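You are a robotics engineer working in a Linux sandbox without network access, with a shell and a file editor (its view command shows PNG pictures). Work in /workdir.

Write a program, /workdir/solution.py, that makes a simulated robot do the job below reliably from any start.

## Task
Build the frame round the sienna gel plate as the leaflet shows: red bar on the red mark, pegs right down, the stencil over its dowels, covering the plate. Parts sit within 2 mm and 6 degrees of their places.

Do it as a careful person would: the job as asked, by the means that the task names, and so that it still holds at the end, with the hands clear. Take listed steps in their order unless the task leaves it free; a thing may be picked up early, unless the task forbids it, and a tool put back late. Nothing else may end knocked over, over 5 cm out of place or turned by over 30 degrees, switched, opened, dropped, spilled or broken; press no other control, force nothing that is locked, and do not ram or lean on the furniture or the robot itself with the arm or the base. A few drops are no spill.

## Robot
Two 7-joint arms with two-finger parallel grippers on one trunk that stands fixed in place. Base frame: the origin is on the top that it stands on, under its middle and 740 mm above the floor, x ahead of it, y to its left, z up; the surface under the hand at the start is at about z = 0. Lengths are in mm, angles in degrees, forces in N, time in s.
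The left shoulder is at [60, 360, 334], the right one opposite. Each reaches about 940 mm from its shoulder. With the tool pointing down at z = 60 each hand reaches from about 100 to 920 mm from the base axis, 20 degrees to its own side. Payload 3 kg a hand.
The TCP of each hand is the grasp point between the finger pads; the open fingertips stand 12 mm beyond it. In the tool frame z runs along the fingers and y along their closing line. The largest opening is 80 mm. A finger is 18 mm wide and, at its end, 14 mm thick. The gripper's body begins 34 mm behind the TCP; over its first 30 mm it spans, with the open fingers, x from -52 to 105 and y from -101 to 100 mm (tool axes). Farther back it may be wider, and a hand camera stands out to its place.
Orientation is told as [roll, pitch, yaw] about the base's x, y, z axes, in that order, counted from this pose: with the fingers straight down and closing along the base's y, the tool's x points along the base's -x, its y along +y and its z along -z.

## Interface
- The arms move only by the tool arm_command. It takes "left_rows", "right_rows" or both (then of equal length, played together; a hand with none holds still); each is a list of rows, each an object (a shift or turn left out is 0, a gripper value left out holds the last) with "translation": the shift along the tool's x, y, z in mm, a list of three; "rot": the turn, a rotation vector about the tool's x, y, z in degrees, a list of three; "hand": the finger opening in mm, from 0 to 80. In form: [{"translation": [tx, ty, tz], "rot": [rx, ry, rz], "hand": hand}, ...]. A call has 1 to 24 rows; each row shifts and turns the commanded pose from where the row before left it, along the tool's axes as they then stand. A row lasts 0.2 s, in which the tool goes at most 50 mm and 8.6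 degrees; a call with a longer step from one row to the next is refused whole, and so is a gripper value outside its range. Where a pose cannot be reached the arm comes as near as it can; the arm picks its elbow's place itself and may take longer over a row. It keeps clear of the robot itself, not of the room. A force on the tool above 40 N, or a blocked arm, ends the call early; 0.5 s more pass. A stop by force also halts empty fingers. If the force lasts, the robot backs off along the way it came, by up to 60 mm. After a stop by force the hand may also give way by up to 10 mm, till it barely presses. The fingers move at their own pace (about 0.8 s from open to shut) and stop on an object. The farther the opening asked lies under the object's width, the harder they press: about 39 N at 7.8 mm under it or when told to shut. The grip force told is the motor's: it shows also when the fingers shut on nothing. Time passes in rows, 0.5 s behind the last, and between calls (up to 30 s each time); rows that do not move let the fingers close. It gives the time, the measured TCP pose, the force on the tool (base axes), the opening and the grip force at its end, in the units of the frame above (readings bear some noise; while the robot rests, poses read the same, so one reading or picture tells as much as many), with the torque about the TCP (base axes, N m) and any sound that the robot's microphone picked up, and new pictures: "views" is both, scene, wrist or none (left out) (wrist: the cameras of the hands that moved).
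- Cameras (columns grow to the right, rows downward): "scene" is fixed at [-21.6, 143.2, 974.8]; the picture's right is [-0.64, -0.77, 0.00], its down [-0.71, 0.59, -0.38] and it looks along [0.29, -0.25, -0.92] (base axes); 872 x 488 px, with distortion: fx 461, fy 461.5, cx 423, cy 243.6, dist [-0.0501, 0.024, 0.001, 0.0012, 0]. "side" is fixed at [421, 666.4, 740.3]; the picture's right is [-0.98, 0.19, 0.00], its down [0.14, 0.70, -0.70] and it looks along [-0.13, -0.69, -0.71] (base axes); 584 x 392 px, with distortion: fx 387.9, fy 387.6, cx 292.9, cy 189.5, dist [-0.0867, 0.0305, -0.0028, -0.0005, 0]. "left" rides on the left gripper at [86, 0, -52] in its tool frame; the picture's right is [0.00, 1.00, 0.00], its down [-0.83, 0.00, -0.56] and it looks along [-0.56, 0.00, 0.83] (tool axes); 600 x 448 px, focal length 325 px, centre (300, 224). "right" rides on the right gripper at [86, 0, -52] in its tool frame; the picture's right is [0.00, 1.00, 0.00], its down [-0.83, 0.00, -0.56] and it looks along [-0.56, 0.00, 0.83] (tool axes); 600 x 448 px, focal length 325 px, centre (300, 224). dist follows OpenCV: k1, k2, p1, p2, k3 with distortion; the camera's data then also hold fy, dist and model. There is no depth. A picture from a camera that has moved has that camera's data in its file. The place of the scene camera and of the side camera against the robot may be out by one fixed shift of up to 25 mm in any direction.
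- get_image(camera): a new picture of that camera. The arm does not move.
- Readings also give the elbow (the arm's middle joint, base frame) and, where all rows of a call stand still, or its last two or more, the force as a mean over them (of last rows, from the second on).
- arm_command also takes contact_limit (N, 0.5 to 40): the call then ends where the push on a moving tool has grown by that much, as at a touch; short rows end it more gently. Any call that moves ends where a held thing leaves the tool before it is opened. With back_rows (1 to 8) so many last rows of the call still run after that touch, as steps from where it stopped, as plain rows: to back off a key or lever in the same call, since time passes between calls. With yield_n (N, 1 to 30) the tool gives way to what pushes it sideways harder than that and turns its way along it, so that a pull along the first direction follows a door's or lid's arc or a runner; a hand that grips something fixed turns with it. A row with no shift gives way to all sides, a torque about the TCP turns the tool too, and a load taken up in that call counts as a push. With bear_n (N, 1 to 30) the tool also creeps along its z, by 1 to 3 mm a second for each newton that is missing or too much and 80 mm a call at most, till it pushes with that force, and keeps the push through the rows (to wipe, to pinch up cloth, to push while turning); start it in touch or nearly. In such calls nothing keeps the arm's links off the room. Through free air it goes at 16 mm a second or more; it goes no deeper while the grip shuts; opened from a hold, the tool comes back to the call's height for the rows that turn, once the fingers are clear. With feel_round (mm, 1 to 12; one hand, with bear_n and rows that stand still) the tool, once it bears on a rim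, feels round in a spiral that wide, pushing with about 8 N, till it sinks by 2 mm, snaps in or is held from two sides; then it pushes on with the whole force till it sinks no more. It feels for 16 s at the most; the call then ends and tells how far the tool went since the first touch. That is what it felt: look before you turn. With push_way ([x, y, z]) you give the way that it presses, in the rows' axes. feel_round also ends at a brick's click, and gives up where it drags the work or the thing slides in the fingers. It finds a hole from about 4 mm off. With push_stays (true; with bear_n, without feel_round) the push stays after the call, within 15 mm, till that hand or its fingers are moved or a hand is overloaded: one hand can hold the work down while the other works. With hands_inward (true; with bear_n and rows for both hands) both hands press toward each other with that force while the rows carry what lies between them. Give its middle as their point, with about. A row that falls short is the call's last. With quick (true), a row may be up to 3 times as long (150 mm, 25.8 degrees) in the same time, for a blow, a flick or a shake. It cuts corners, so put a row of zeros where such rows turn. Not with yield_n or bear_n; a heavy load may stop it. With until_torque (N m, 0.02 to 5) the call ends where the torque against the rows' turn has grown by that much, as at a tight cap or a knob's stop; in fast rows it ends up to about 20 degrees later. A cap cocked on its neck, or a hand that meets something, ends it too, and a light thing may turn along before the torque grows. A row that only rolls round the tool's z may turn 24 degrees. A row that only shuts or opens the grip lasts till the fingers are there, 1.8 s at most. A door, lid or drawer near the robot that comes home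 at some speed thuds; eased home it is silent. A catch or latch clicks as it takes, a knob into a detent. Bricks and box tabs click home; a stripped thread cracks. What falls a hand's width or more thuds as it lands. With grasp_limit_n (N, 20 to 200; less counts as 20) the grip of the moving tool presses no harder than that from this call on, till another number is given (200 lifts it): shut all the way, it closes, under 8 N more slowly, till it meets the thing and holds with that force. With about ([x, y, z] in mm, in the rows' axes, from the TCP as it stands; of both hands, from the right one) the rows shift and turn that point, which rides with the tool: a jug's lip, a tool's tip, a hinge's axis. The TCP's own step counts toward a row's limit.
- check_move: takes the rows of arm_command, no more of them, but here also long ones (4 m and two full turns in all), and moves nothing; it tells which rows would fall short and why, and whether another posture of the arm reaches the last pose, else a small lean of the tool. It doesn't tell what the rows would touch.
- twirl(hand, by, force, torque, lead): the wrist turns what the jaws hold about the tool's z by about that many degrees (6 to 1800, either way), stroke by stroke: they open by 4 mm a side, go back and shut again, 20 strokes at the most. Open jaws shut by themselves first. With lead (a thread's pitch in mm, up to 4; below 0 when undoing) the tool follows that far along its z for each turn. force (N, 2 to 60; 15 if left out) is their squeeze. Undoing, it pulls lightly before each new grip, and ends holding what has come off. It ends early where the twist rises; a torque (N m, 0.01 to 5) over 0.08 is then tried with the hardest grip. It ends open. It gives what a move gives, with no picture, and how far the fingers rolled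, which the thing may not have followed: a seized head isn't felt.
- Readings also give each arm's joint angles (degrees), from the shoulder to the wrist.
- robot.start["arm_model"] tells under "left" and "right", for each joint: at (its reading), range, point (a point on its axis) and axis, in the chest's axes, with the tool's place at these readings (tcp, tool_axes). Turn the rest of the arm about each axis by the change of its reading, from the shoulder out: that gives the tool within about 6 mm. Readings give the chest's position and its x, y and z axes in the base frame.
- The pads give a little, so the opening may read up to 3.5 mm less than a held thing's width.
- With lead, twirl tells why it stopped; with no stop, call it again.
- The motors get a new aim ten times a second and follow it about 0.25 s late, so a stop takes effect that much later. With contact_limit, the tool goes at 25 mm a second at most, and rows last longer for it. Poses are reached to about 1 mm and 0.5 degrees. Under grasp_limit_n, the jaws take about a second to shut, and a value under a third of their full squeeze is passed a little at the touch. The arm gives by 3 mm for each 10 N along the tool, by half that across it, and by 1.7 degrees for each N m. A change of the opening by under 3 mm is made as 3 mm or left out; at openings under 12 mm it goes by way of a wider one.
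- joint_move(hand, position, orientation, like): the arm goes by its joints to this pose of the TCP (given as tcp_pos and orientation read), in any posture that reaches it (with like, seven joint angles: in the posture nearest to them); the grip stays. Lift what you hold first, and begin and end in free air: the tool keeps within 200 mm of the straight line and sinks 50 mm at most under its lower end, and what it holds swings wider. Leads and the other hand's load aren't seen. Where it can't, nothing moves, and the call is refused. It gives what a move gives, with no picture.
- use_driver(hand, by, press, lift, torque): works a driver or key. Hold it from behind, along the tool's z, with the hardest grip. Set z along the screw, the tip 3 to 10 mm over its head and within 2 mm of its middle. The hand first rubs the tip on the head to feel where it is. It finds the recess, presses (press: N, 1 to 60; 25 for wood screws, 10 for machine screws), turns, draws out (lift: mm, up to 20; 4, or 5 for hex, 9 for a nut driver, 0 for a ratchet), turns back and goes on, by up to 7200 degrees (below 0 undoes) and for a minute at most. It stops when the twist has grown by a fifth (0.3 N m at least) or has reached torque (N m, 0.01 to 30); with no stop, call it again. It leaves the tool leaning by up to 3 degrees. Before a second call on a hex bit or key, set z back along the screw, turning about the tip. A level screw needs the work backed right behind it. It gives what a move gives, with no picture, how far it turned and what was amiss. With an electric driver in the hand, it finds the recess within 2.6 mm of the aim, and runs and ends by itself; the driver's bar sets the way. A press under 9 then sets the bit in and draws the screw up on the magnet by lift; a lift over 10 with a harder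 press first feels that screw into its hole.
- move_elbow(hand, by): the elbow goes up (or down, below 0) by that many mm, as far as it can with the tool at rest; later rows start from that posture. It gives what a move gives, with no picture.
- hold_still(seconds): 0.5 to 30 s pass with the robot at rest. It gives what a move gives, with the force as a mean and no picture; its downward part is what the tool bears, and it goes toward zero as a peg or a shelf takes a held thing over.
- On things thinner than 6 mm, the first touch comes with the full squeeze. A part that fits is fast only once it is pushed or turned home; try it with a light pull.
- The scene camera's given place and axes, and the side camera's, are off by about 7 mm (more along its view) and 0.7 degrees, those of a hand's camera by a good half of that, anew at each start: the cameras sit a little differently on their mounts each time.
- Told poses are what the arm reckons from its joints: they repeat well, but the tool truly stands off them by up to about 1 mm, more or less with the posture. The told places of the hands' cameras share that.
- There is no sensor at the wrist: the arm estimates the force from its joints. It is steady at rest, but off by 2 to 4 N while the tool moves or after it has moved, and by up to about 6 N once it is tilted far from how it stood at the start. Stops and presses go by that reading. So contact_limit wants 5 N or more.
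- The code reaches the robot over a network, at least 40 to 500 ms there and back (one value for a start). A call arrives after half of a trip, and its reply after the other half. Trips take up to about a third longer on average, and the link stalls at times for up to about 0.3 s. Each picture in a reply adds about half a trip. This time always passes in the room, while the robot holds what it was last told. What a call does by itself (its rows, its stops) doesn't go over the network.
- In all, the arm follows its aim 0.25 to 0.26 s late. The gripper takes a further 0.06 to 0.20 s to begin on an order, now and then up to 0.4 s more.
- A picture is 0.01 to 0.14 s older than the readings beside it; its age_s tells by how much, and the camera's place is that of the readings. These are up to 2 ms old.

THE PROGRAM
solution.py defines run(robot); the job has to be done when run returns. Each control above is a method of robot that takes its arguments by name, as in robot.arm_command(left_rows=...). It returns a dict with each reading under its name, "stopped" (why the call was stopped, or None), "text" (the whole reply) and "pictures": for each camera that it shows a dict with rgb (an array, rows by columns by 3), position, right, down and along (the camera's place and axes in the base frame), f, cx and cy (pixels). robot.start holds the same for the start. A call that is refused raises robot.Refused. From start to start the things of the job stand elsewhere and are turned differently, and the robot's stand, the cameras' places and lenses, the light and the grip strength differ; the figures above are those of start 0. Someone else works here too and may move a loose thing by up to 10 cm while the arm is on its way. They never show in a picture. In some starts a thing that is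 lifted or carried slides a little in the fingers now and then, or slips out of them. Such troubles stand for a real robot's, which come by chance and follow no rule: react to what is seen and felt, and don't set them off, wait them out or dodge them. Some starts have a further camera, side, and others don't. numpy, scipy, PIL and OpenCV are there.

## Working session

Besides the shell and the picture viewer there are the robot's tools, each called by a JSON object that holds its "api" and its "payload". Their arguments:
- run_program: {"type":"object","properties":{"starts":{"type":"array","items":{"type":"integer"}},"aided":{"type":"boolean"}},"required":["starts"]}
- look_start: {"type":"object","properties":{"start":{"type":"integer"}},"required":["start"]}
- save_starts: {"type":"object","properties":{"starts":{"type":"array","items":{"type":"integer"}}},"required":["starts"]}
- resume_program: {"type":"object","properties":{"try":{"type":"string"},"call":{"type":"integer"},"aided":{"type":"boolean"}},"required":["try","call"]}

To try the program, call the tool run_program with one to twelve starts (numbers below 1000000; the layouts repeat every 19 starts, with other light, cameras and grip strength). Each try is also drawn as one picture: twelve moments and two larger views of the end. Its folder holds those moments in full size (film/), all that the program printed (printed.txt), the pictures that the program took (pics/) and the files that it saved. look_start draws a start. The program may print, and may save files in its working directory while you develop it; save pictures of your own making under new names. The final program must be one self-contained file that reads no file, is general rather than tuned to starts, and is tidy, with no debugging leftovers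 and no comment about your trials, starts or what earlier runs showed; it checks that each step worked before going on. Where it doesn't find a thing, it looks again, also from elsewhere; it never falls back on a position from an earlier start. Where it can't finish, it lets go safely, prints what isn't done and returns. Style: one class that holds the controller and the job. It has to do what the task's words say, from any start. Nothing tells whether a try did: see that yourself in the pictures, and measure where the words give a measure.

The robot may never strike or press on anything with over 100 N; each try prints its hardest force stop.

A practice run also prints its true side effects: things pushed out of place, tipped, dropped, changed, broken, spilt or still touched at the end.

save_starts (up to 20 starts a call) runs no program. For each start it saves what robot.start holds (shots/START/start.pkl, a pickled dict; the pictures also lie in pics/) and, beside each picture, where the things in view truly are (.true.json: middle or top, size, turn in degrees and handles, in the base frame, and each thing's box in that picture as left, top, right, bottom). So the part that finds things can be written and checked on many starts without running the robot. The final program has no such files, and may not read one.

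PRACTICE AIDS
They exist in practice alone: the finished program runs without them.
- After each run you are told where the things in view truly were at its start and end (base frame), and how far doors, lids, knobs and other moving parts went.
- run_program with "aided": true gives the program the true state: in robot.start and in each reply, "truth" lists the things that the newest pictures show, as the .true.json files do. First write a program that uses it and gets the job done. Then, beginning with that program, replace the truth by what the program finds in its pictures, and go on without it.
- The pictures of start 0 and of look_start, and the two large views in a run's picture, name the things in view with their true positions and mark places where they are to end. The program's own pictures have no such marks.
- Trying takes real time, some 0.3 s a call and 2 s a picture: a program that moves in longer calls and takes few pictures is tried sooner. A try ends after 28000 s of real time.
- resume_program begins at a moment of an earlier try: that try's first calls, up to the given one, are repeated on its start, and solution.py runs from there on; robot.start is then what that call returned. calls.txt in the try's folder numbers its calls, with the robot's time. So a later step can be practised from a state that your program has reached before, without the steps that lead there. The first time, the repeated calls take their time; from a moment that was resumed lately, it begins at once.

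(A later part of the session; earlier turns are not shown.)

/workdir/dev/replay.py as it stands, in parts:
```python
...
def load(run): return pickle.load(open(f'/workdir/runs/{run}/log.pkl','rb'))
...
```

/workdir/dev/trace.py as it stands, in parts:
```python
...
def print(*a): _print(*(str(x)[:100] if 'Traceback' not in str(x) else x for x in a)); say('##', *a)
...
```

{"api": "run_program", "payload": {"starts": [100,101,102,103,104,105,106,107,108,109,110,111]}}

```text
start 100: the program ran to its end; ended at 765 s after 414 calls; force stops 0; side effects: none; picture: runs/045_start100/film.png
truly, at the start (base frame, mm): dark side bar middle [385.0, 183.0, 22.0], turned -88.0 degrees; dark side bar middle [385.0, -167.0, 22.0], turned -92.0 degrees; pale front bar middle [385.0, -227.0, 20.0], turned 1.0 degrees; red back bar middle [385.0, -287.0, 20.0], turned -1.0 degrees; yellow peg middle [245.0, -167.0, 30.0], turned -90.0 degrees; yellow peg middle [245.0, -217.0, 30.0], turned -90.0 degrees; yellow peg middle [245.0, -267.0, 30.0], turned -90.0 degrees; yellow peg middle [245.0, -317.0, 30.0], turned -90.0 degrees; register dowel middle [271.0, 203.0, 30.0], turned -175.0 degrees; register dowel middle [282.0, 299.0, 30.0], turned 34.0 degrees; framed pebble stencil middle [393.0, 297.0, 19.0], turned -89.0 degrees; frame leaflet middle [620.0, 8.0, 133.0], turned -90.0 degrees; frame project board middle [355.0, 8.0, 16.0], turned -90.0 degrees; gel plate base middle [320.0, 8.0, 26.0], turned -90.0 degrees
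truly, at the end (base frame, mm): dark side bar middle [320.0, 98.0, 31.0], turned -90.0 degrees; dark side bar middle [320.0, -82.0, 31.0], turned -90.0 degrees; pale front bar middle [256.0, 8.0, 32.0], turned 90.0 degrees; red back bar middle [383.0, 8.0, 32.0], turned 90.0 degrees; yellow peg middle [383.0, 98.0, 34.0], turned -90.0 degrees; yellow peg middle [256.0, -82.0, 34.0], turned -91.0 degrees; yellow peg middle [255.0, 98.0, 34.0], turned -75.0 degrees; yellow peg middle [384.0, -82.0, 34.0], turned -90.0 degrees; register dowel middle [384.0, -32.0, 42.0], turned -175.0 degrees; register dowel middle [383.0, 48.0, 42.0], turned 27.0 degrees; framed pebble stencil middle [337.0, 7.0, 47.0], turned -90.0 degrees; teal t-shirt middle [329.0, -496.0, 32.0], its own corners (two of the hem, then the upper outer ends) [[241.0, -504.0, 2.0], [314.0, -491.0, 1.0], [374.0, -594.0, 1.0], [270.0, -420.0, 1.0]], the middle of its top edge [416.0, -519.0, 2.0], 21% lying open; spotted cloth middle [332.0, 521.0, 15.0], its own corners [[468.0, 591.0, 1.0], [253.0, 601.0, 1.0], [205.0, 443.0, 1.0], [448.0, 453.0, 2.0]], 38% lying open
Fitting a dowel: the red bar is not seen in its place
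Fitting a dowel: the red bar is not seen in its place
The frame is built.

start 101: the program ran to its end; ended at 750 s after 391 calls; force stops 0; side effects: none; picture: runs/045_start101/film.png
truly, at the start (base frame, mm): dark side bar middle [383.0, 203.0, 22.0], turned 91.0 degrees; dark side bar middle [385.0, -167.0, 22.0], turned -92.0 degrees; pale front bar middle [385.0, -227.0, 20.0], turned 1.0 degrees; red back bar middle [385.0, -287.0, 20.0], turned -1.0 degrees; yellow peg middle [245.0, -167.0, 30.0], turned -90.0 degrees; yellow peg middle [245.0, -217.0, 30.0], turned -90.0 degrees; yellow peg middle [245.0, -267.0, 30.0], turned -90.0 degrees; yellow peg middle [245.0, -317.0, 30.0], turned -90.0 degrees; register dowel middle [263.0, 212.0, 30.0], turned 85.0 degrees; register dowel middle [245.0, 258.0, 30.0], turned -90.0 degrees; framed pebble stencil middle [397.0, 323.0, 19.0], turned 148.0 degrees; frame leaflet middle [620.0, 8.0, 133.0], turned -90.0 degrees; frame project board middle [355.0, 8.0, 16.0], turned -90.0 degrees; gel plate base middle [320.0, 8.0, 26.0], turned -90.0 degrees; teal t-shirt middle [329.0, -496.0, 32.0], its own corners (two of the hem, then the upper outer ends) [[242.0, -503.0, 2.0], [314.0, -491.0, 1.0], [374.0, -594.0, 1.0], [270.0, -420.0, 1.0]], the middle of its top edge [416.0, -519.0, 2.0], 21% lying open
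truly, at the end (base frame, mm): dark side bar middle [320.0, 97.0, 31.0], turned 90.0 degrees; dark side bar middle [320.0, -83.0, 31.0], turned -90.0 degrees; pale front bar middle [256.0, 7.0, 32.0], turned 90.0 degrees; red back bar middle [384.0, 7.0, 32.0], turned 90.0 degrees; yellow peg middle [384.0, 97.0, 34.0], turned -91.0 degrees; yellow peg middle [256.0, -83.0, 34.0], turned -90.0 degrees; yellow peg middle [256.0, 97.0, 34.0], turned -77.0 degrees; yellow peg middle [383.0, -83.0, 34.0], turned -90.0 degrees; register dowel middle [384.0, -33.0, 42.0], turned 97.0 degrees; register dowel middle [384.0, 47.0, 42.0], turned -90.0 degrees; framed pebble stencil middle [336.0, 7.0, 47.0], turned -90.0 degrees; teal t-shirt middle [329.0, -496.0, 32.0], its own corners (two of the hem, then the upper outer ends) [[242.0, -503.0, 2.0], [314.0, -491.0, 1.0], [374.0, -594.0, 1.0], [270.0, -420.0, 1.0]], the middle of its top edge [416.0, -519.0, 2.0], 21% lying open; spotted cloth middle [332.0, 521.0, 15.0], its own corners [[468.0, 591.0, 1.0], [253.0, 601.0, 1.0], [205.0, 443.0, 1.0], [448.0, 453.0, 2.0]], 38% lying open
The frame is built.

start 102: the program ran to its end; ended at 736 s after 404 calls; force stops 0; side effects: none; picture: runs/045_start102/film.png
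truly, at the start (base frame, mm): dark side bar middle [370.0, 174.0, 22.0], turned -94.0 degrees; dark side bar middle [385.0, -167.0, 22.0], turned -92.0 degrees; pale front bar middle [385.0, -227.0, 20.0], turned 1.0 degrees; red back bar middle [385.0, -287.0, 20.0], turned -1.0 degrees; yellow peg middle [245.0, -167.0, 30.0], turned -90.0 degrees; yellow peg middle [245.0, -217.0, 30.0], turned -90.0 degrees; yellow peg middle [245.0, -267.0, 30.0], turned -90.0 degrees; yellow peg middle [245.0, -317.0, 30.0], turned -90.0 degrees; register dowel middle [187.0, 173.0, 6.0], turned -92.0 degrees; register dowel middle [187.0, 294.0, 18.0], turned -29.0 degrees; framed pebble stencil middle [393.0, 297.0, 19.0], turned -89.0 degrees; frame leaflet middle [620.0, 8.0, 133.0], turned -90.0 degrees; frame project board middle [355.0, 8.0, 16.0], turned -90.0 degrees
truly, at the end (base frame, mm): dark side bar middle [319.0, 98.0, 31.0], turned -90.0 degrees; dark side bar middle [320.0, -82.0, 31.0], turned -90.0 degrees; pale front bar middle [256.0, 8.0, 32.0], turned 90.0 degrees; red back bar middle [383.0, 8.0, 32.0], turned 90.0 degrees; yellow peg middle [383.0, 98.0, 34.0], turned -90.0 degrees; yellow peg middle [256.0, -82.0, 34.0], turned -91.0 degrees; yellow peg middle [256.0, 98.0, 34.0], turned -75.0 degrees; yellow peg middle [383.0, -82.0, 34.0], turned -90.0 degrees; register dowel middle [383.0, 48.0, 42.0], turned 34.0 degrees; register dowel middle [383.0, -32.0, 42.0], turned -29.0 degrees; framed pebble stencil middle [335.0, 8.0, 47.0], turned -90.0 degrees; teal t-shirt middle [329.0, -496.0, 32.0], its own corners (two of the hem, then the upper outer ends) [[241.0, -504.0, 2.0], [314.0, -491.0, 1.0], [374.0, -594.0, 1.0], [270.0, -420.0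, 1.0]], the middle of its top edge [416.0, -519.0, 2.0], 21% lying open; spotted cloth middle [332.0, 521.0, 15.0], its own corners [[468.0, 591.0, 1.0], [253.0, 601.0, 1.0], [205.0, 443.0, 1.0], [448.0, 453.0, 2.0]], 38% lying open
The frame is built.

start 103: the program ran to its end; ended at 733 s after 402 calls; force stops 0; side effects: none; picture: runs/045_start103/film.png
truly, at the start (base frame, mm): dark side bar middle [381.0, 170.0, 22.0], turned -85.0 degrees; dark side bar middle [385.0, -167.0, 22.0], turned -92.0 degrees; pale front bar middle [385.0, -227.0, 20.0], turned 1.0 degrees; red back bar middle [401.0, -292.0, 20.0], turned 15.0 degrees; yellow peg middle [245.0, -167.0, 30.0], turned -90.0 degrees; yellow peg middle [245.0, -217.0, 30.0], turned -90.0 degrees; yellow peg middle [245.0, -267.0, 30.0], turned -90.0 degrees; yellow peg middle [245.0, -317.0, 30.0], turned -90.0 degrees; register dowel middle [158.0, 142.0, 18.0], turned -83.0 degrees; register dowel middle [188.0, 283.0, 18.0], turned 80.0 degrees; framed pebble stencil middle [356.0, 312.0, 19.0], turned -148.0 degrees; frame leaflet middle [620.0, 8.0, 133.0], turned -90.0 degrees; frame project board middle [355.0, 8.0, 16.0], turned -90.0 degrees; gel plate base middle [320.0, 8.0, 26.0], turned -90.0 degrees
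truly, at the end (base frame, mm): dark side bar middle [320.0, 98.0, 31.0], turned -90.0 degrees; dark side bar middle [320.0, -82.0, 31.0], turned -90.0 degrees; pale front bar middle [256.0, 9.0, 32.0], turned 90.0 degrees; red back bar middle [384.0, 7.0, 32.0], turned 90.0 degrees; yellow peg middle [384.0, 98.0, 34.0], turned -90.0 degrees; yellow peg middle [255.0, -82.0, 34.0], turned -90.0 degrees; yellow peg middle [256.0, 98.0, 34.0], turned -90.0 degrees; yellow peg middle [383.0, -83.0, 34.0], turned -90.0 degrees; register dowel middle [384.0, -32.0, 42.0], turned -85.0 degrees; register dowel middle [384.0, 48.0, 42.0], turned 79.0 degrees; framed pebble stencil middle [336.0, 7.0, 47.0], turned -90.0 degrees; teal t-shirt middle [329.0, -496.0, 32.0], its own corners (two of the hem, then the upper outer ends) [[242.0, -503.0, 2.0], [314.0, -491.0, 1.0], [374.0, -594.0, 1.0], [270.0, -420.0, 1.0]], the middle of its top edge [416.0, -519.0, 2.0], 21% lying open; spotted cloth middle [332.0, 521.0, 15.0], its own corners [[468.0, 591.0, 1.0], [253.0, 601.0, 1.0], [205.0, 443.0, 1.0], [448.0, 453.0, 2.0]], 38% lying open
Fitting a side bar: stopped in row 6 (left hand): the held thing left the tool; the commanded pose is now the measured one
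Fitting a side bar: the side bar is not where it was seen
The frame is built.

start 104: the program ran to its end; ended at 660 s after 265 calls; force stops 0; side effects: none; picture: runs/045_start104/film.png
truly, at the start (base frame, mm): dark side bar middle [385.0, 183.0, 22.0], turned -88.0 degrees; dark side bar middle [385.0, -167.0, 22.0], turned -92.0 degrees; pale front bar middle [385.0, -227.0, 20.0], turned 1.0 degrees; red back bar middle [385.0, -287.0, 20.0], turned -1.0 degrees; yellow peg middle [245.0, -167.0, 30.0], turned -90.0 degrees; yellow peg middle [245.0, -217.0, 30.0], turned -90.0 degrees; yellow peg middle [245.0, -267.0, 30.0], turned -90.0 degrees; yellow peg middle [245.0, -317.0, 30.0], turned -90.0 degrees; register dowel middle [195.0, 173.0, 18.0], turned -33.0 degrees; register dowel middle [289.0, 298.0, 30.0], turned 103.0 degrees; framed pebble stencil middle [413.0, 316.0, 19.0], turned -159.0 degrees; frame leaflet middle [620.0, 8.0, 133.0], turned -90.0 degrees; frame project board middle [355.0, 8.0, 16.0], turned -90.0 degrees; gel plate base middle [320.0, 8.0, 26.0], turned -90.0 degrees; teal t-shirt middle [329.0, -496.0, 32.0], its own corners (two of the hem, then the upper outer ends) [[242.0, -503.0, 2.0], [314.0, -491.0, 1.0], [374.0, -594.0, 1.0], [270.0, -420.0, 1.0]], the middle of its top edge [416.0, -519.0, 2.0], 21% lying open
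truly, at the end (base frame, mm): dark side bar middle [321.0, -82.0, 31.0], turned -90.0 degrees; dark side bar middle [402.0, -193.0, 22.0], turned -92.0 degrees; pale front bar middle [385.0, -227.0, 20.0], turned 1.0 degrees; red back bar middle [385.0, -287.0, 20.0], turned -1.0 degrees; yellow peg middle [245.0, -167.0, 30.0], turned -90.0 degrees; yellow peg middle [245.0, -217.0, 30.0], turned -90.0 degrees; yellow peg middle [245.0, -267.0, 30.0], turned -90.0 degrees; yellow peg middle [245.0, -317.0, 30.0], turned -90.0 degrees; register dowel middle [195.0, 173.0, 18.0], turned -33.0 degrees; register dowel middle [289.0, 298.0, 30.0], turned 103.0 degrees; framed pebble stencil middle [413.0, 316.0, 19.0], turned -159.0 degrees; teal t-shirt middle [329.0, -496.0, 32.0], its own corners (two of the hem, then the upper outer ends) [[242.0, -503.0, 2.0], [314.0, -491.0, 1.0], [374.0, -594.0, 1.0], [270.0, -420.0, 1.0]], the middle of its top edge [416.0, -519.0, 2.0], 21% lying open; spotted cloth middle [332.0, 521.0, 15.0], its own corners [[468.0, 591.0, 1.0], [253.0, 601.0, 1.0], [205.0, 443.0, 1.0], [448.0, 453.0, 2.0]], 38% lying open
Fitting a side bar: stopped in row 4 (left hand): the force on the tool changed by as much as was asked; the commanded pose now lies on the row's line, as far along as the tool got
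Fitting a side bar: the side bar is not where it was seen
Fitting a side bar: no hand can take the side bar
Fitting a side bar: no hand can take the side bar
Fitting a side bar: no hand can take the side bar
Fitting a side bar: the side bar rests otherwise than it seemed
Fitting a side bar: no hand can take the side bar
Fitting a side bar: the side bar rests otherwise than it seemed
Fitting a side bar: no hand can take the side bar
Fitting a side bar: the side bar rests otherwise than it seemed
Fitting a side bar: no hand can take the side bar
Fitting a side bar: the side bar rests otherwise than it seemed
Fitting a side bar: no hand can take the side bar
Fitting a side bar: the side bar rests otherwise than it seemed
Not done: side bar, red bar, pale bar, peg, peg, peg, peg, dowel, dowel, stencil.

start 105: the program ran to its end; ended at 693 s after 388 calls; force stops 0; side effects: none; picture: runs/045_start105/film.png
truly, at the start (base frame, mm): dark side bar middle [367.0, 210.0, 22.0], turned 93.0 degrees; dark side bar middle [385.0, -167.0, 22.0], turned -92.0 degrees; pale front bar middle [385.0, -227.0, 20.0], turned 1.0 degrees; red back bar middle [419.0, -301.0, 20.0], turned -171.0 degrees; yellow peg middle [245.0, -167.0, 30.0], turned -90.0 degrees; yellow peg middle [245.0, -217.0, 30.0], turned -90.0 degrees; yellow peg middle [245.0, -267.0, 30.0], turned -90.0 degrees; yellow peg middle [245.0, -317.0, 30.0], turned -90.0 degrees; register dowel middle [171.0, 174.0, 18.0], turned 99.0 degrees; register dowel middle [167.0, 273.0, 18.0], turned 1.0 degrees; framed pebble stencil middle [408.0, 346.0, 27.0], turned -11.0 degrees; frame leaflet middle [620.0, 8.0, 133.0], turned -90.0 degrees; frame project board middle [355.0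, 8.0, 16.0], turned -90.0 degrees; gel plate base middle [320.0, 8.0, 26.0], turned -90.0 degrees
truly, at the end (base frame, mm): dark side bar middle [320.0, 97.0, 31.0], turned 90.0 degrees; dark side bar middle [320.0, -83.0, 31.0], turned -90.0 degrees; pale front bar middle [256.0, 7.0, 32.0], turned 90.0 degrees; red back bar middle [384.0, 7.0, 32.0], turned -90.0 degrees; yellow peg middle [384.0, 97.0, 34.0], turned -91.0 degrees; yellow peg middle [257.0, -83.0, 34.0], turned -90.0 degrees; yellow peg middle [256.0, 97.0, 34.0], turned -91.0 degrees; yellow peg middle [384.0, -83.0, 34.0], turned -90.0 degrees; register dowel middle [384.0, -33.0, 42.0], turned 99.0 degrees; register dowel middle [384.0, 47.0, 42.0], turned 1.0 degrees; framed pebble stencil middle [338.0, 7.0, 47.0], turned -90.0 degrees; teal t-shirt middle [329.0, -496.0, 32.0], its own corners (two of the hem, then the upper outer ends) [[241.0, -504.0, 2.0], [314.0, -491.0, 1.0], [374.0, -594.0, 1.0], [270.0, -420.0, 1.0]], the middle of its top edge [416.0, -519.0, 2.0], 21% lying open; spotted cloth middle [332.0, 521.0, 15.0], its own corners [[468.0, 591.0, 1.0], [253.0, 601.0, 1.0], [205.0, 443.0, 1.0], [448.0, 453.0, 2.0]], 38% lying open
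The frame is built.

start 106: the program ran to its end; ended at 749 s after 394 calls; force stops 0; side effects: none; picture: runs/045_start106/film.png
truly, at the start (base frame, mm): dark side bar middle [385.0, 183.0, 22.0], turned -88.0 degrees; dark side bar middle [403.0, -167.0, 22.0], turned 97.0 degrees; pale front bar middle [385.0, -227.0, 20.0], turned 1.0 degrees; red back bar middle [385.0, -287.0, 20.0], turned -1.0 degrees; yellow peg middle [245.0, -167.0, 30.0], turned -90.0 degrees; yellow peg middle [245.0, -217.0, 30.0], turned -90.0 degrees; yellow peg middle [245.0, -267.0, 30.0], turned -90.0 degrees; yellow peg middle [245.0, -317.0, 30.0], turned -90.0 degrees; register dowel middle [214.0, 154.0, 30.0], turned -22.0 degrees; register dowel middle [234.0, 292.0, 30.0], turned -59.0 degrees; framed pebble stencil middle [403.0, 301.0, 19.0], turned 99.0 degrees; frame leaflet middle [620.0, 8.0, 133.0], turned -90.0 degrees; frame project board middle [355.0, 8.0, 16.0], turned -90.0 degrees; gel plate base middle [320.0, 8.0, 26.0], turned -90.0 degrees; teal t-shirt middle [329.0, -496.0, 32.0], its own corners (two of the hem, then the upper outer ends) [[241.0, -504.0, 2.0], [314.0, -491.0, 1.0], [374.0, -594.0, 1.0], [270.0, -420.0, 1.0]], the middle of its top edge [416.0, -519.0, 2.0], 21% lying open
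truly, at the end (base frame, mm): dark side bar middle [320.0, 98.0, 31.0], turned -90.0 degrees; dark side bar middle [320.0, -82.0, 31.0], turned 90.0 degrees; pale front bar middle [256.0, 7.0, 32.0], turned 90.0 degrees; red back bar middle [384.0, 8.0, 32.0], turned 90.0 degrees; yellow peg middle [384.0, 98.0, 34.0], turned -97.0 degrees; yellow peg middle [256.0, -83.0, 34.0], turned -90.0 degrees; yellow peg middle [256.0, 97.0, 34.0], turned -91.0 degrees; yellow peg middle [384.0, -82.0, 34.0], turned -91.0 degrees; register dowel middle [384.0, -32.0, 42.0], turned -21.0 degrees; register dowel middle [384.0, 48.0, 42.0], turned -58.0 degrees; framed pebble stencil middle [336.0, 9.0, 47.0], turned -90.0 degrees; teal t-shirt middle [329.0, -496.0, 32.0], its own corners (two of the hem, then the upper outer ends) [[241.0, -504.0, 2.0], [314.0, -491.0, 1.0], [374.0, -594.0, 1.0], [270.0, -420.0, 1.0]], the middle of its top edge [416.0, -519.0, 2.0], 21% lying open; spotted cloth middle [332.0, 521.0, 15.0], its own corners [[468.0, 591.0, 1.0], [253.0, 601.0, 1.0], [205.0, 443.0, 1.0], [448.0, 453.0, 2.0]], 38% lying open
The frame is built.

start 107: the program ran to its end; ended at 818 s after 369 calls; force stops 0; side effects: none; picture: runs/045_start107/film.png
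truly, at the start (base frame, mm): dark side bar middle [385.0, 183.0, 22.0], turned -88.0 degrees; dark side bar middle [385.0, -167.0, 22.0], turned -92.0 degrees; pale front bar middle [385.0, -227.0, 20.0], turned 1.0 degrees; red back bar middle [385.0, -287.0, 20.0], turned -1.0 degrees; yellow peg middle [245.0, -167.0, 30.0], turned -90.0 degrees; yellow peg middle [245.0, -217.0, 30.0], turned -90.0 degrees; yellow peg middle [245.0, -267.0, 30.0], turned -90.0 degrees; yellow peg middle [245.0, -317.0, 30.0], turned -90.0 degrees; register dowel middle [284.0, 222.0, 30.0], turned -55.0 degrees; register dowel middle [240.0, 297.0, 30.0], turned -136.0 degrees; framed pebble stencil middle [424.0, 362.0, 22.0], turned 1.0 degrees; frame leaflet middle [620.0, 8.0, 133.0], turned -90.0 degrees; frame project board middle [355.0, 8.0, 16.0], turned -90.0 degrees; gel plate base middle [320.0, 8.0, 26.0], turned -90.0 degrees; spotted cloth middle [332.0, 521.0, 15.0], its own corners [[468.0, 591.0, 1.0], [253.0, 601.0, 1.0], [205.0, 443.0, 1.0], [448.0, 453.0, 2.0]], 38% lying open
truly, at the end (base frame, mm): dark side bar middle [320.0, 97.0, 31.0], turned -90.0 degrees; dark side bar middle [320.0, -82.0, 31.0], turned -90.0 degrees; pale front bar middle [256.0, 8.0, 32.0], turned 90.0 degrees; red back bar middle [384.0, 8.0, 32.0], turned 90.0 degrees; yellow peg middle [384.0, 97.0, 34.0], turned -90.0 degrees; yellow peg middle [256.0, -82.0, 34.0], turned -90.0 degrees; yellow peg middle [256.0, 98.0, 34.0], turned -91.0 degrees; yellow peg middle [384.0, -82.0, 34.0], turned -90.0 degrees; register dowel middle [384.0, -32.0, 42.0], turned -56.0 degrees; register dowel middle [385.0, 47.0, 42.0], turned -136.0 degrees; framed pebble stencil middle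 [338.0, 8.0, 47.0], turned -90.0 degrees; teal t-shirt middle [329.0, -496.0, 32.0], its own corners (two of the hem, then the upper outer ends) [[241.0, -504.0, 2.0], [314.0, -491.0, 1.0], [374.0, -594.0, 1.0], [270.0, -420.0, 1.0]], the middle of its top edge [416.0, -519.0, 2.0], 21% lying open; spotted cloth middle [332.0, 521.0, 15.0], its own corners [[468.0, 591.0, 1.0], [253.0, 601.0, 1.0], [205.0, 443.0, 1.0], [448.0, 450.0, 2.0]], 38% lying open
The frame is built.

start 108: the program ran to its end; ended at 775 s after 388 calls; force stops 0; side effects: none; picture: runs/045_start108/film.png
truly, at the start (base frame, mm): dark side bar middle [385.0, 183.0, 22.0], turned -88.0 degrees; dark side bar middle [385.0, -167.0, 22.0], turned -92.0 degrees; pale front bar middle [385.0, -227.0, 20.0], turned 1.0 degrees; red back bar middle [385.0, -287.0, 20.0], turned -1.0 degrees; yellow peg middle [245.0, -167.0, 30.0], turned -90.0 degrees; yellow peg middle [245.0, -217.0, 30.0], turned -90.0 degrees; yellow peg middle [245.0, -267.0, 30.0], turned -90.0 degrees; yellow peg middle [245.0, -317.0, 30.0], turned -90.0 degrees; register dowel middle [148.0, 141.0, 18.0], turned -40.0 degrees; register dowel middle [198.0, 258.0, 18.0], turned -14.0 degrees; framed pebble stencil middle [415.0, 303.0, 19.0], turned -140.0 degrees; frame leaflet middle [620.0, 8.0, 133.0], turned -90.0 degrees; gel plate base middle [320.0, 8.0, 26.0], turned -90.0 degrees; frame project board middle [355.0, 8.0, 16.0], turned -90.0 degrees
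truly, at the end (base frame, mm): dark side bar middle [320.0, 98.0, 31.0], turned -90.0 degrees; dark side bar middle [320.0, -82.0, 31.0], turned -90.0 degrees; pale front bar middle [256.0, 8.0, 32.0], turned 90.0 degrees; red back bar middle [383.0, 8.0, 32.0], turned 90.0 degrees; yellow peg middle [383.0, 98.0, 34.0], turned -90.0 degrees; yellow peg middle [256.0, -82.0, 34.0], turned -90.0 degrees; yellow peg middle [256.0, 97.0, 34.0], turned -74.0 degrees; yellow peg middle [384.0, -82.0, 34.0], turned -90.0 degrees; register dowel middle [383.0, -32.0, 42.0], turned -40.0 degrees; register dowel middle [384.0, 47.0, 42.0], turned -13.0 degrees; framed pebble stencil middle [336.0, 8.0, 47.0], turned -90.0 degrees; teal t-shirt middle [329.0, -496.0, 32.0], its own corners (two of the hem, then the upper outer ends) [[241.0, -504.0, 2.0], [314.0, -491.0, 1.0], [374.0, -594.0, 1.0], [270.0, -420.0, 1.0]], the middle of its top edge [416.0, -519.0, 2.0], 21% lying open; spotted cloth middle [332.0, 521.0, 15.0], its own corners [[468.0, 591.0, 1.0], [253.0, 601.0, 1.0], [205.0, 443.0, 1.0], [448.0, 453.0, 2.0]], 38% lying open
The frame is built.

start 109: the program ran to its end; ended at 802 s after 396 calls; force stops 0; side effects: none; picture: runs/045_start109/film.png
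truly, at the start (base frame, mm): dark side bar middle [420.0, 118.0, 22.0], turned -96.0 degrees; dark side bar middle [385.0, -267.0, 22.0], turned -92.0 degrees; pale front bar middle [385.0, -327.0, 20.0], turned 1.0 degrees; red back bar middle [414.0, -418.0, 20.0], turned 161.0 degrees; yellow peg middle [245.0, -267.0, 30.0], turned -90.0 degrees; yellow peg middle [245.0, -317.0, 30.0], turned -90.0 degrees; yellow peg middle [245.0, -367.0, 30.0], turned -90.0 degrees; yellow peg middle [245.0, -417.0, 30.0], turned -90.0 degrees; register dowel middle [245.0, 98.0, 30.0], turned -90.0 degrees; register dowel middle [279.0, 202.0, 30.0], turned -7.0 degrees; framed pebble stencil middle [486.0, 219.0, 19.0], turned 94.0 degrees; frame leaflet middle [620.0, -92.0, 133.0], turned -90.0 degrees; teal t-shirt middle [329.0, -596.0, 32.0], its own corners (two of the hem, then the upper outer ends) [[241.0, -604.0, 2.0], [314.0, -591.0, 1.0], [374.0, -694.0, 1.0], [270.0, -520.0, 1.0]], the middle of its top edge [416.0, -619.0, 2.0], 21% lying open; frame project board middle [355.0, -92.0, 16.0], turned -90.0 degrees; gel plate base middle [320.0, -92.0, 26.0], turned -90.0 degrees
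truly, at the end (base frame, mm): dark side bar middle [319.0, -2.0, 31.0], turned -90.0 degrees; dark side bar middle [319.0, -183.0, 31.0], turned -90.0 degrees; pale front bar middle [255.0, -93.0, 32.0], turned 90.0 degrees; red back bar middle [383.0, -93.0, 32.0], turned -90.0 degrees; yellow peg middle [383.0, -2.0, 34.0], turned -90.0 degrees; yellow peg middle [255.0, -183.0, 34.0], turned -89.0 degrees; yellow peg middle [255.0, -3.0, 34.0], turned -105.0 degrees; yellow peg middle [383.0, -182.0, 34.0], turned -90.0 degrees; register dowel middle [383.0, -133.0, 42.0], turned -90.0 degrees; register dowel middle [383.0, -53.0, 42.0], turned -8.0 degrees; framed pebble stencil middle [336.0, -93.0, 47.0], turned -90.0 degrees; teal t-shirt middle [329.0, -596.0, 32.0], its own corners (two of the hem, then the upper outer ends) [[241.0, -604.0, 2.0], [314.0, -591.0, 1.0], [374.0, -694.0, 1.0], [270.0, -520.0, 1.0]], the middle of its top edge [416.0, -619.0, 2.0], 21% lying open; spotted cloth middle [332.0, 421.0, 15.0], its own corners [[468.0, 491.0, 1.0], [253.0, 501.0, 1.0], [205.0, 343.0, 1.0], [448.0, 353.0, 2.0]], 38% lying open
The frame is built.

start 110: the program ran to its end; ended at 769 s after 414 calls; force stops 0; side effects: none; picture: runs/045_start110/film.png
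truly, at the start (base frame, mm): dark side bar middle [385.0, 83.0, 22.0], turned -88.0 degrees; dark side bar middle [385.0, -267.0, 22.0], turned -92.0 degrees; pale front bar middle [385.0, -327.0, 20.0], turned 1.0 degrees; red back bar middle [385.0, -387.0, 20.0], turned -1.0 degrees; yellow peg middle [245.0, -267.0, 30.0], turned -90.0 degrees; yellow peg middle [245.0, -317.0, 30.0], turned -90.0 degrees; yellow peg middle [245.0, -367.0, 30.0], turned -90.0 degrees; yellow peg middle [258.0, -455.0, 30.0], turned 46.0 degrees; register dowel middle [177.0, 57.0, 18.0], turned 35.0 degrees; register dowel middle [170.0, 205.0, 18.0], turned 47.0 degrees; framed pebble stencil middle [404.0, 191.0, 19.0], turned -85.0 degrees; frame leaflet middle [620.0, -92.0, 133.0], turned -90.0 degrees; teal t-shirt middle [329.0, -596.0, 32.0], its own corners (two of the hem, then the upper outer ends) [[242.0, -603.0, 2.0], [314.0, -591.0, 1.0], [374.0, -694.0, 1.0], [270.0, -520.0, 1.0]], the middle of its top edge [416.0, -619.0, 2.0], 21% lying open; gel plate base middle [320.0, -92.0, 26.0], turned -90.0 degrees; frame project board middle [355.0, -92.0, 16.0], turned -90.0 degrees
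truly, at the end (base frame, mm): dark side bar middle [320.0, -3.0, 31.0], turned -90.0 degrees; dark side bar middle [320.0, -182.0, 31.0], turned -90.0 degrees; pale front bar middle [256.0, -93.0, 32.0], turned 90.0 degrees; red back bar middle [384.0, -93.0, 32.0], turned 90.0 degrees; yellow peg middle [383.0, -3.0, 34.0], turned -91.0 degrees; yellow peg middle [256.0, -183.0, 34.0], turned -90.0 degrees; yellow peg middle [256.0, -3.0, 34.0], turned -105.0 degrees; yellow peg middle [384.0, -183.0, 34.0], turned 45.0 degrees; register dowel middle [383.0, -133.0, 42.0], turned 37.0 degrees; register dowel middle [383.0, -53.0, 42.0], turned 50.0 degrees; framed pebble stencil middle [336.0, -93.0, 47.0], turned -90.0 degrees; teal t-shirt middle [329.0, -596.0, 32.0], its own corners (two of the hem, then the upper outer ends) [[242.0, -603.0, 2.0], [314.0, -591.0, 1.0], [374.0, -694.0, 1.0], [270.0, -520.0, 1.0]], the middle of its top edge [416.0, -619.0, 2.0], 21% lying open; spotted cloth middle [332.0, 421.0, 15.0], its own corners [[468.0, 491.0, 1.0], [253.0, 501.0, 1.0], [205.0, 343.0, 1.0], [448.0, 353.0, 2.0]], 38% lying open
Fitting a red bar: the red bar is not between the shut fingers
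The frame is built.

start 111: the program ran to its end; ended at 851 s after 429 calls; force stops 0; side effects: none; picture: runs/045_start111/film.png
truly, at the start (base frame, mm): dark side bar middle [385.0, 33.0, 22.0], turned -88.0 degrees; dark side bar middle [385.0, -317.0, 22.0], turned -92.0 degrees; pale front bar middle [385.0, -377.0, 20.0], turned 1.0 degrees; red back bar middle [385.0, -437.0, 20.0], turned -1.0 degrees; yellow peg middle [245.0, -317.0, 30.0], turned -90.0 degrees; yellow peg middle [245.0, -367.0, 30.0], turned -90.0 degrees; yellow peg middle [245.0, -417.0, 30.0], turned -90.0 degrees; yellow peg middle [245.0, -467.0, 30.0], turned -90.0 degrees; register dowel middle [154.0, 22.0, 18.0], turned 72.0 degrees; register dowel middle [279.0, 143.0, 30.0], turned 37.0 degrees; framed pebble stencil middle [438.0, 151.0, 19.0], turned 8.0 degrees; frame leaflet middle [620.0, -142.0, 133.0], turned -90.0 degrees; teal t-shirt middle [329.0, -646.0, 32.0], its own corners (two of the hem, then the upper outer ends) [[242.0, -653.0, 2.0], [314.0, -641.0, 1.0], [374.0, -744.0, 1.0], [270.0, -570.0, 1.0]], the middle of its top edge [416.0, -669.0, 2.0], 21% lying open; gel plate base middle [320.0, -142.0, 26.0], turned -90.0 degrees; frame project board middle [355.0, -142.0, 16.0], turned -90.0 degrees
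truly, at the end (base frame, mm): dark side bar middle [319.0, -52.0, 31.0], turned -90.0 degrees; dark side bar middle [320.0, -232.0, 31.0], turned -90.0 degrees; pale front bar middle [256.0, -142.0, 32.0], turned 90.0 degrees; red back bar middle [383.0, -142.0, 32.0], turned 90.0 degrees; yellow peg middle [383.0, -52.0, 34.0], turned -89.0 degrees; yellow peg middle [256.0, -232.0, 34.0], turned -90.0 degrees; yellow peg middle [255.0, -52.0, 34.0], turned -90.0 degrees; yellow peg middle [384.0, -231.0, 34.0], turned -89.0 degrees; register dowel middle [383.0, -182.0, 42.0], turned 59.0 degrees; register dowel middle [383.0, -102.0, 42.0], turned 37.0 degrees; framed pebble stencil middle [337.0, -142.0, 47.0], turned -90.0 degrees; teal t-shirt middle [329.0, -646.0, 32.0], its own corners (two of the hem, then the upper outer ends) [[242.0, -653.0, 2.0], [314.0, -641.0, 1.0], [374.0, -744.0, 1.0], [270.0, -570.0, 1.0]], the middle of its top edge [416.0, -669.0, 2.0], 21% lying open; spotted cloth middle [332.0, 371.0, 15.0], its own corners [[468.0, 441.0, 1.0], [253.0, 451.0, 1.0], [205.0, 293.0, 1.0], [448.0, 303.0, 2.0]], 38% lying open
Fitting a peg: the left arm did not get where it was sent
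Fitting a dowel: the red bar is not seen in its place
The frame is built.
```

View /workdir/runs/045_start104/film.png

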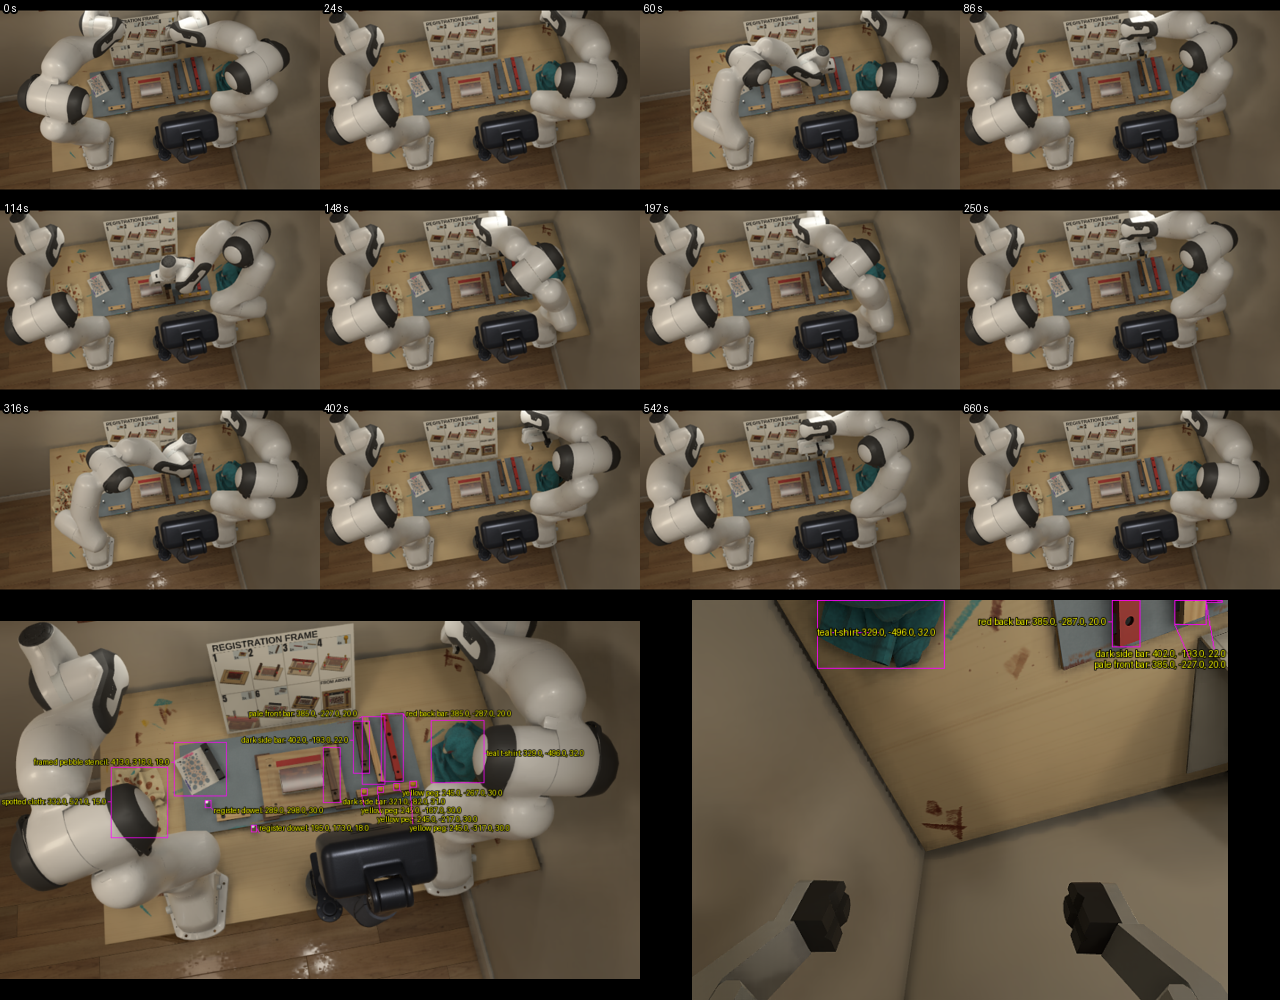

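```bash
cd /workdir; ls runs/045_start104 runs/045_start104/pics | grep -v json | tr '\n' ' '; sed -n 20,75p runs/045_start104/calls.txt | cut -c1-150
```

```text
runs/045_start104: calls.txt film film.png pics printed.txt solution.py  runs/045_start104/pics: 000_left.png 000_right.png 000_scene.png 000_side.png 004_right.png 007_right.png 013_left.png 019_right.png 025_left.png 032_left.png 036_left.png 043_left.png 052_right.png 059_right.png 063_right.png 069_right.png 077_right.png 081_right.png 084_right.png 088_right.png 092_right.png 095_right.png 100_right.png 103_right.png 107_right.png 111_right.png 114_right.png 121_left.png 132_right.png 136_right.png 139_right.png 143_right.png 151_right.png 154_right.png 158_right.png 163_left.png 173_right.png 177_right.png 180_right.png 184_right.png 189_left.png 193_left.png 198_right.png 204_left.png 207_left.png 210_left.png 214_left.png 219_right.png 222_right.png 226_right.png 229_right.png 234_left.png 238_left.png 243_right.png 248_right.png 256_right.png 259_right.png 263_right.png 266_right.png 271_left.png 275_left.png 280_right.png 285_left.png 289_left.png 292_left.png 295_left.png 300_right.png 307_left.png 20 41.5 s arm_command
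21 48.5 s check_move
22 54.3 s arm_command
23 55.0 s arm_command
24 56.4 s arm_command
25 58.0 s arm_command
26 60.0 s arm_command
27 61.3 s arm_command
28 62.3 s arm_command
29 63.8 s arm_command
30 63.9 s check_move
31 69.3 s arm_command
32 70.3 s arm_command
33 71.7 s arm_command
34 73.0 s arm_command
35 74.6 s arm_command
36 76.7 s arm_command
37 79.9 s joint_move
38 80.0 s check_move
39 83.9 s arm_command
40 86.0 s arm_command
41 93.5 s check_move
42 99.3 s arm_command
43 100.1 s arm_command
44 101.5 s arm_command
45 103.9 s arm_command
46 105.8 s arm_command
47 108.3 s arm_command
48 109.5 s arm_command
49 110.9 s arm_command
50 114.1 s arm_command
51 114.9 s arm_command
52 116.5 s arm_command
53 117.8 s arm_command
54 123.1 s arm_command
55 127.1 s arm_command
56 128.5 s arm_command
57 130.1 s arm_command
58 131.6 s arm_command
59 137.1 s arm_command
60 137.8 s arm_command
61 139.2 s arm_command
62 139.7 s check_move
63 141.7 s arm_command
64 143.1 s arm_command
65 147.6 s check_move
66 149.6 s arm_command
67 150.9 s arm_command
68 155.3 s check_move
69 157.3 s arm_command
70 158.7 s arm_command
71 162.3 s check_move
72 164.3 s arm_command
73 165.7 s arm_command
74 172.8 s check_move
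75 174.8 s arm_command
```

```bash
cd /workdir && python - <<'EOF'
import json,glob,os,cv2,numpy as np
for run in ('045_start100','045_start111'):
    ims=[]
    for f in sorted(glob.glob(f'runs/{run}/pics/*.json')):
        j=json.load(open(f)); n=os.path.basename(f)[:-5]
        if int(n[:3])>300: print(run,n,np.round(j['position']),np.round(j['along'],2))
EOF
```

```text
045_start100 304_left [428.  -5. 167.] [-0.28 -0.5  -0.82]
045_start100 306_left [336.  10. 249.] [ 0. -0. -1.]
045_start100 311_right [294. 120. 161.] [-0.15  0.55 -0.83]
045_start100 314_right [294. 120.  97.] [-0.15  0.54 -0.83]
045_start100 321_right [ 408. -115.  132.] [-0.15  0.54 -0.83]
045_start100 342_right [ 408. -117.  171.] [-0.16  0.55 -0.82]
045_start100 344_right [336.   8. 250.] [ 0.  0. -1.]
045_start100 347_right [306. 216. 161.] [-0.14  0.55 -0.83]
045_start100 350_right [306. 216.  96.] [-0.15  0.54 -0.83]
045_start100 357_right [407. -35. 130.] [-0.15  0.55 -0.82]
045_start100 369_right [390. 101. 160.] [-0.15  0.54 -0.83]
045_start100 373_right [390. 102.  97.] [-0.15  0.54 -0.83]
045_start100 379_right [409. -34. 132.] [-0.15  0.54 -0.83]
045_start100 391_right [326. 109. 161.] [ 0.28  0.49 -0.83]
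045_start100 395_right [326. 109.  96.] [ 0.28  0.49 -0.83]
045_start100 401_right [342. -26. 131.] [ 0.28  0.49 -0.83]
045_start100 423_right [340. -29. 169.] [ 0.29  0.5  -0.82]
045_start100 425_right [336.   7. 250.] [-0. -0. -1.]
045_start100 430_left [439. 386. 145.] [ 0.01 -0.56 -0.83]
045_start100 433_left [439. 386.  80.] [ 0.01 -0.57 -0.82]
045_start100 439_left [355.  96. 135.] [ 0.01 -0.56 -0.83]
045_start100 459_left [383.  96. 170.] [ 0.   -0.57 -0.82]
045_start100 462_left [335.  10. 249.] [ 0.   -0.01 -1.  ]
045_start111 314_right [ 353. -223.  183.] [-0.1   0.03 -0.99]
045_start111 338_right [ 352. -221.  216.] [-0.09  0.02 -1.  ]
045_start111 340_right [ 336. -140.  250.] [ 0. -0. -1.]
045_start111 345_right [253.  23. 126.] [-0.76 -0.   -0.65]
045_start111 348_right [252.  22.  62.] [-0.76  0.01 -0.65]
045_start111 355_right [ 479. -206.  109.] [-0.73  0.2  -0.65]
045_start111 377_right [ 475. -205.  146.] [-0.73  0.2  -0.66]
045_start111 381_right [ 336. -142.  251.] [ 0.  0. -1.]
045_start111 384_right [303.  60. 160.] [-0.14  0.55 -0.83]
045_start111 387_right [303.  61.  96.] [-0.15  0.54 -0.83]
045_start111 393_right [ 409. -183.  131.] [-0.15  0.54 -0.83]
045_start111 408_left [346. 122. 161.] [-0.   -0.56 -0.83]
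045_start111 411_left [345. 122.  96.] [-0.   -0.56 -0.83]
045_start111 417_left [385. -14. 130.] [-0.01 -0.57 -0.82]
045_start111 440_left [383. -13. 166.] [-0.01 -0.56 -0.83]
045_start111 443_left [ 334. -141.  249.] [ 0.  0. -1.]
045_start111 446_left [345. 186. 144.] [ 0.56  0.08 -0.83]
045_start111 449_left [346. 188.  81.] [ 0.56  0.06 -0.83]
045_start111 454_left [355. -54. 134.] [-0.   -0.57 -0.82]
045_start111 475_left [384. -55. 172.] [-0.01 -0.55 -0.83]
045_start111 477_left [ 334. -140.  250.] [ 0.  0. -1.]
```

```bash
cd /workdir && python - <<'EOF'
import cv2,numpy as np
F=['045_start100/pics/321_right','045_start100/pics/357_right','045_start100/pics/379_right','045_start100/pics/401_right','045_start111/pics/393_right','045_start111/pics/417_left']
I=[cv2.imread(f'runs/{f}.png')[::-1,::-1] for f in F]
cv2.imwrite('/tmp/m.png',np.vstack([np.hstack(I[:3]),np.hstack(I[3:])]))
EOF
```

```text
(no output)
```

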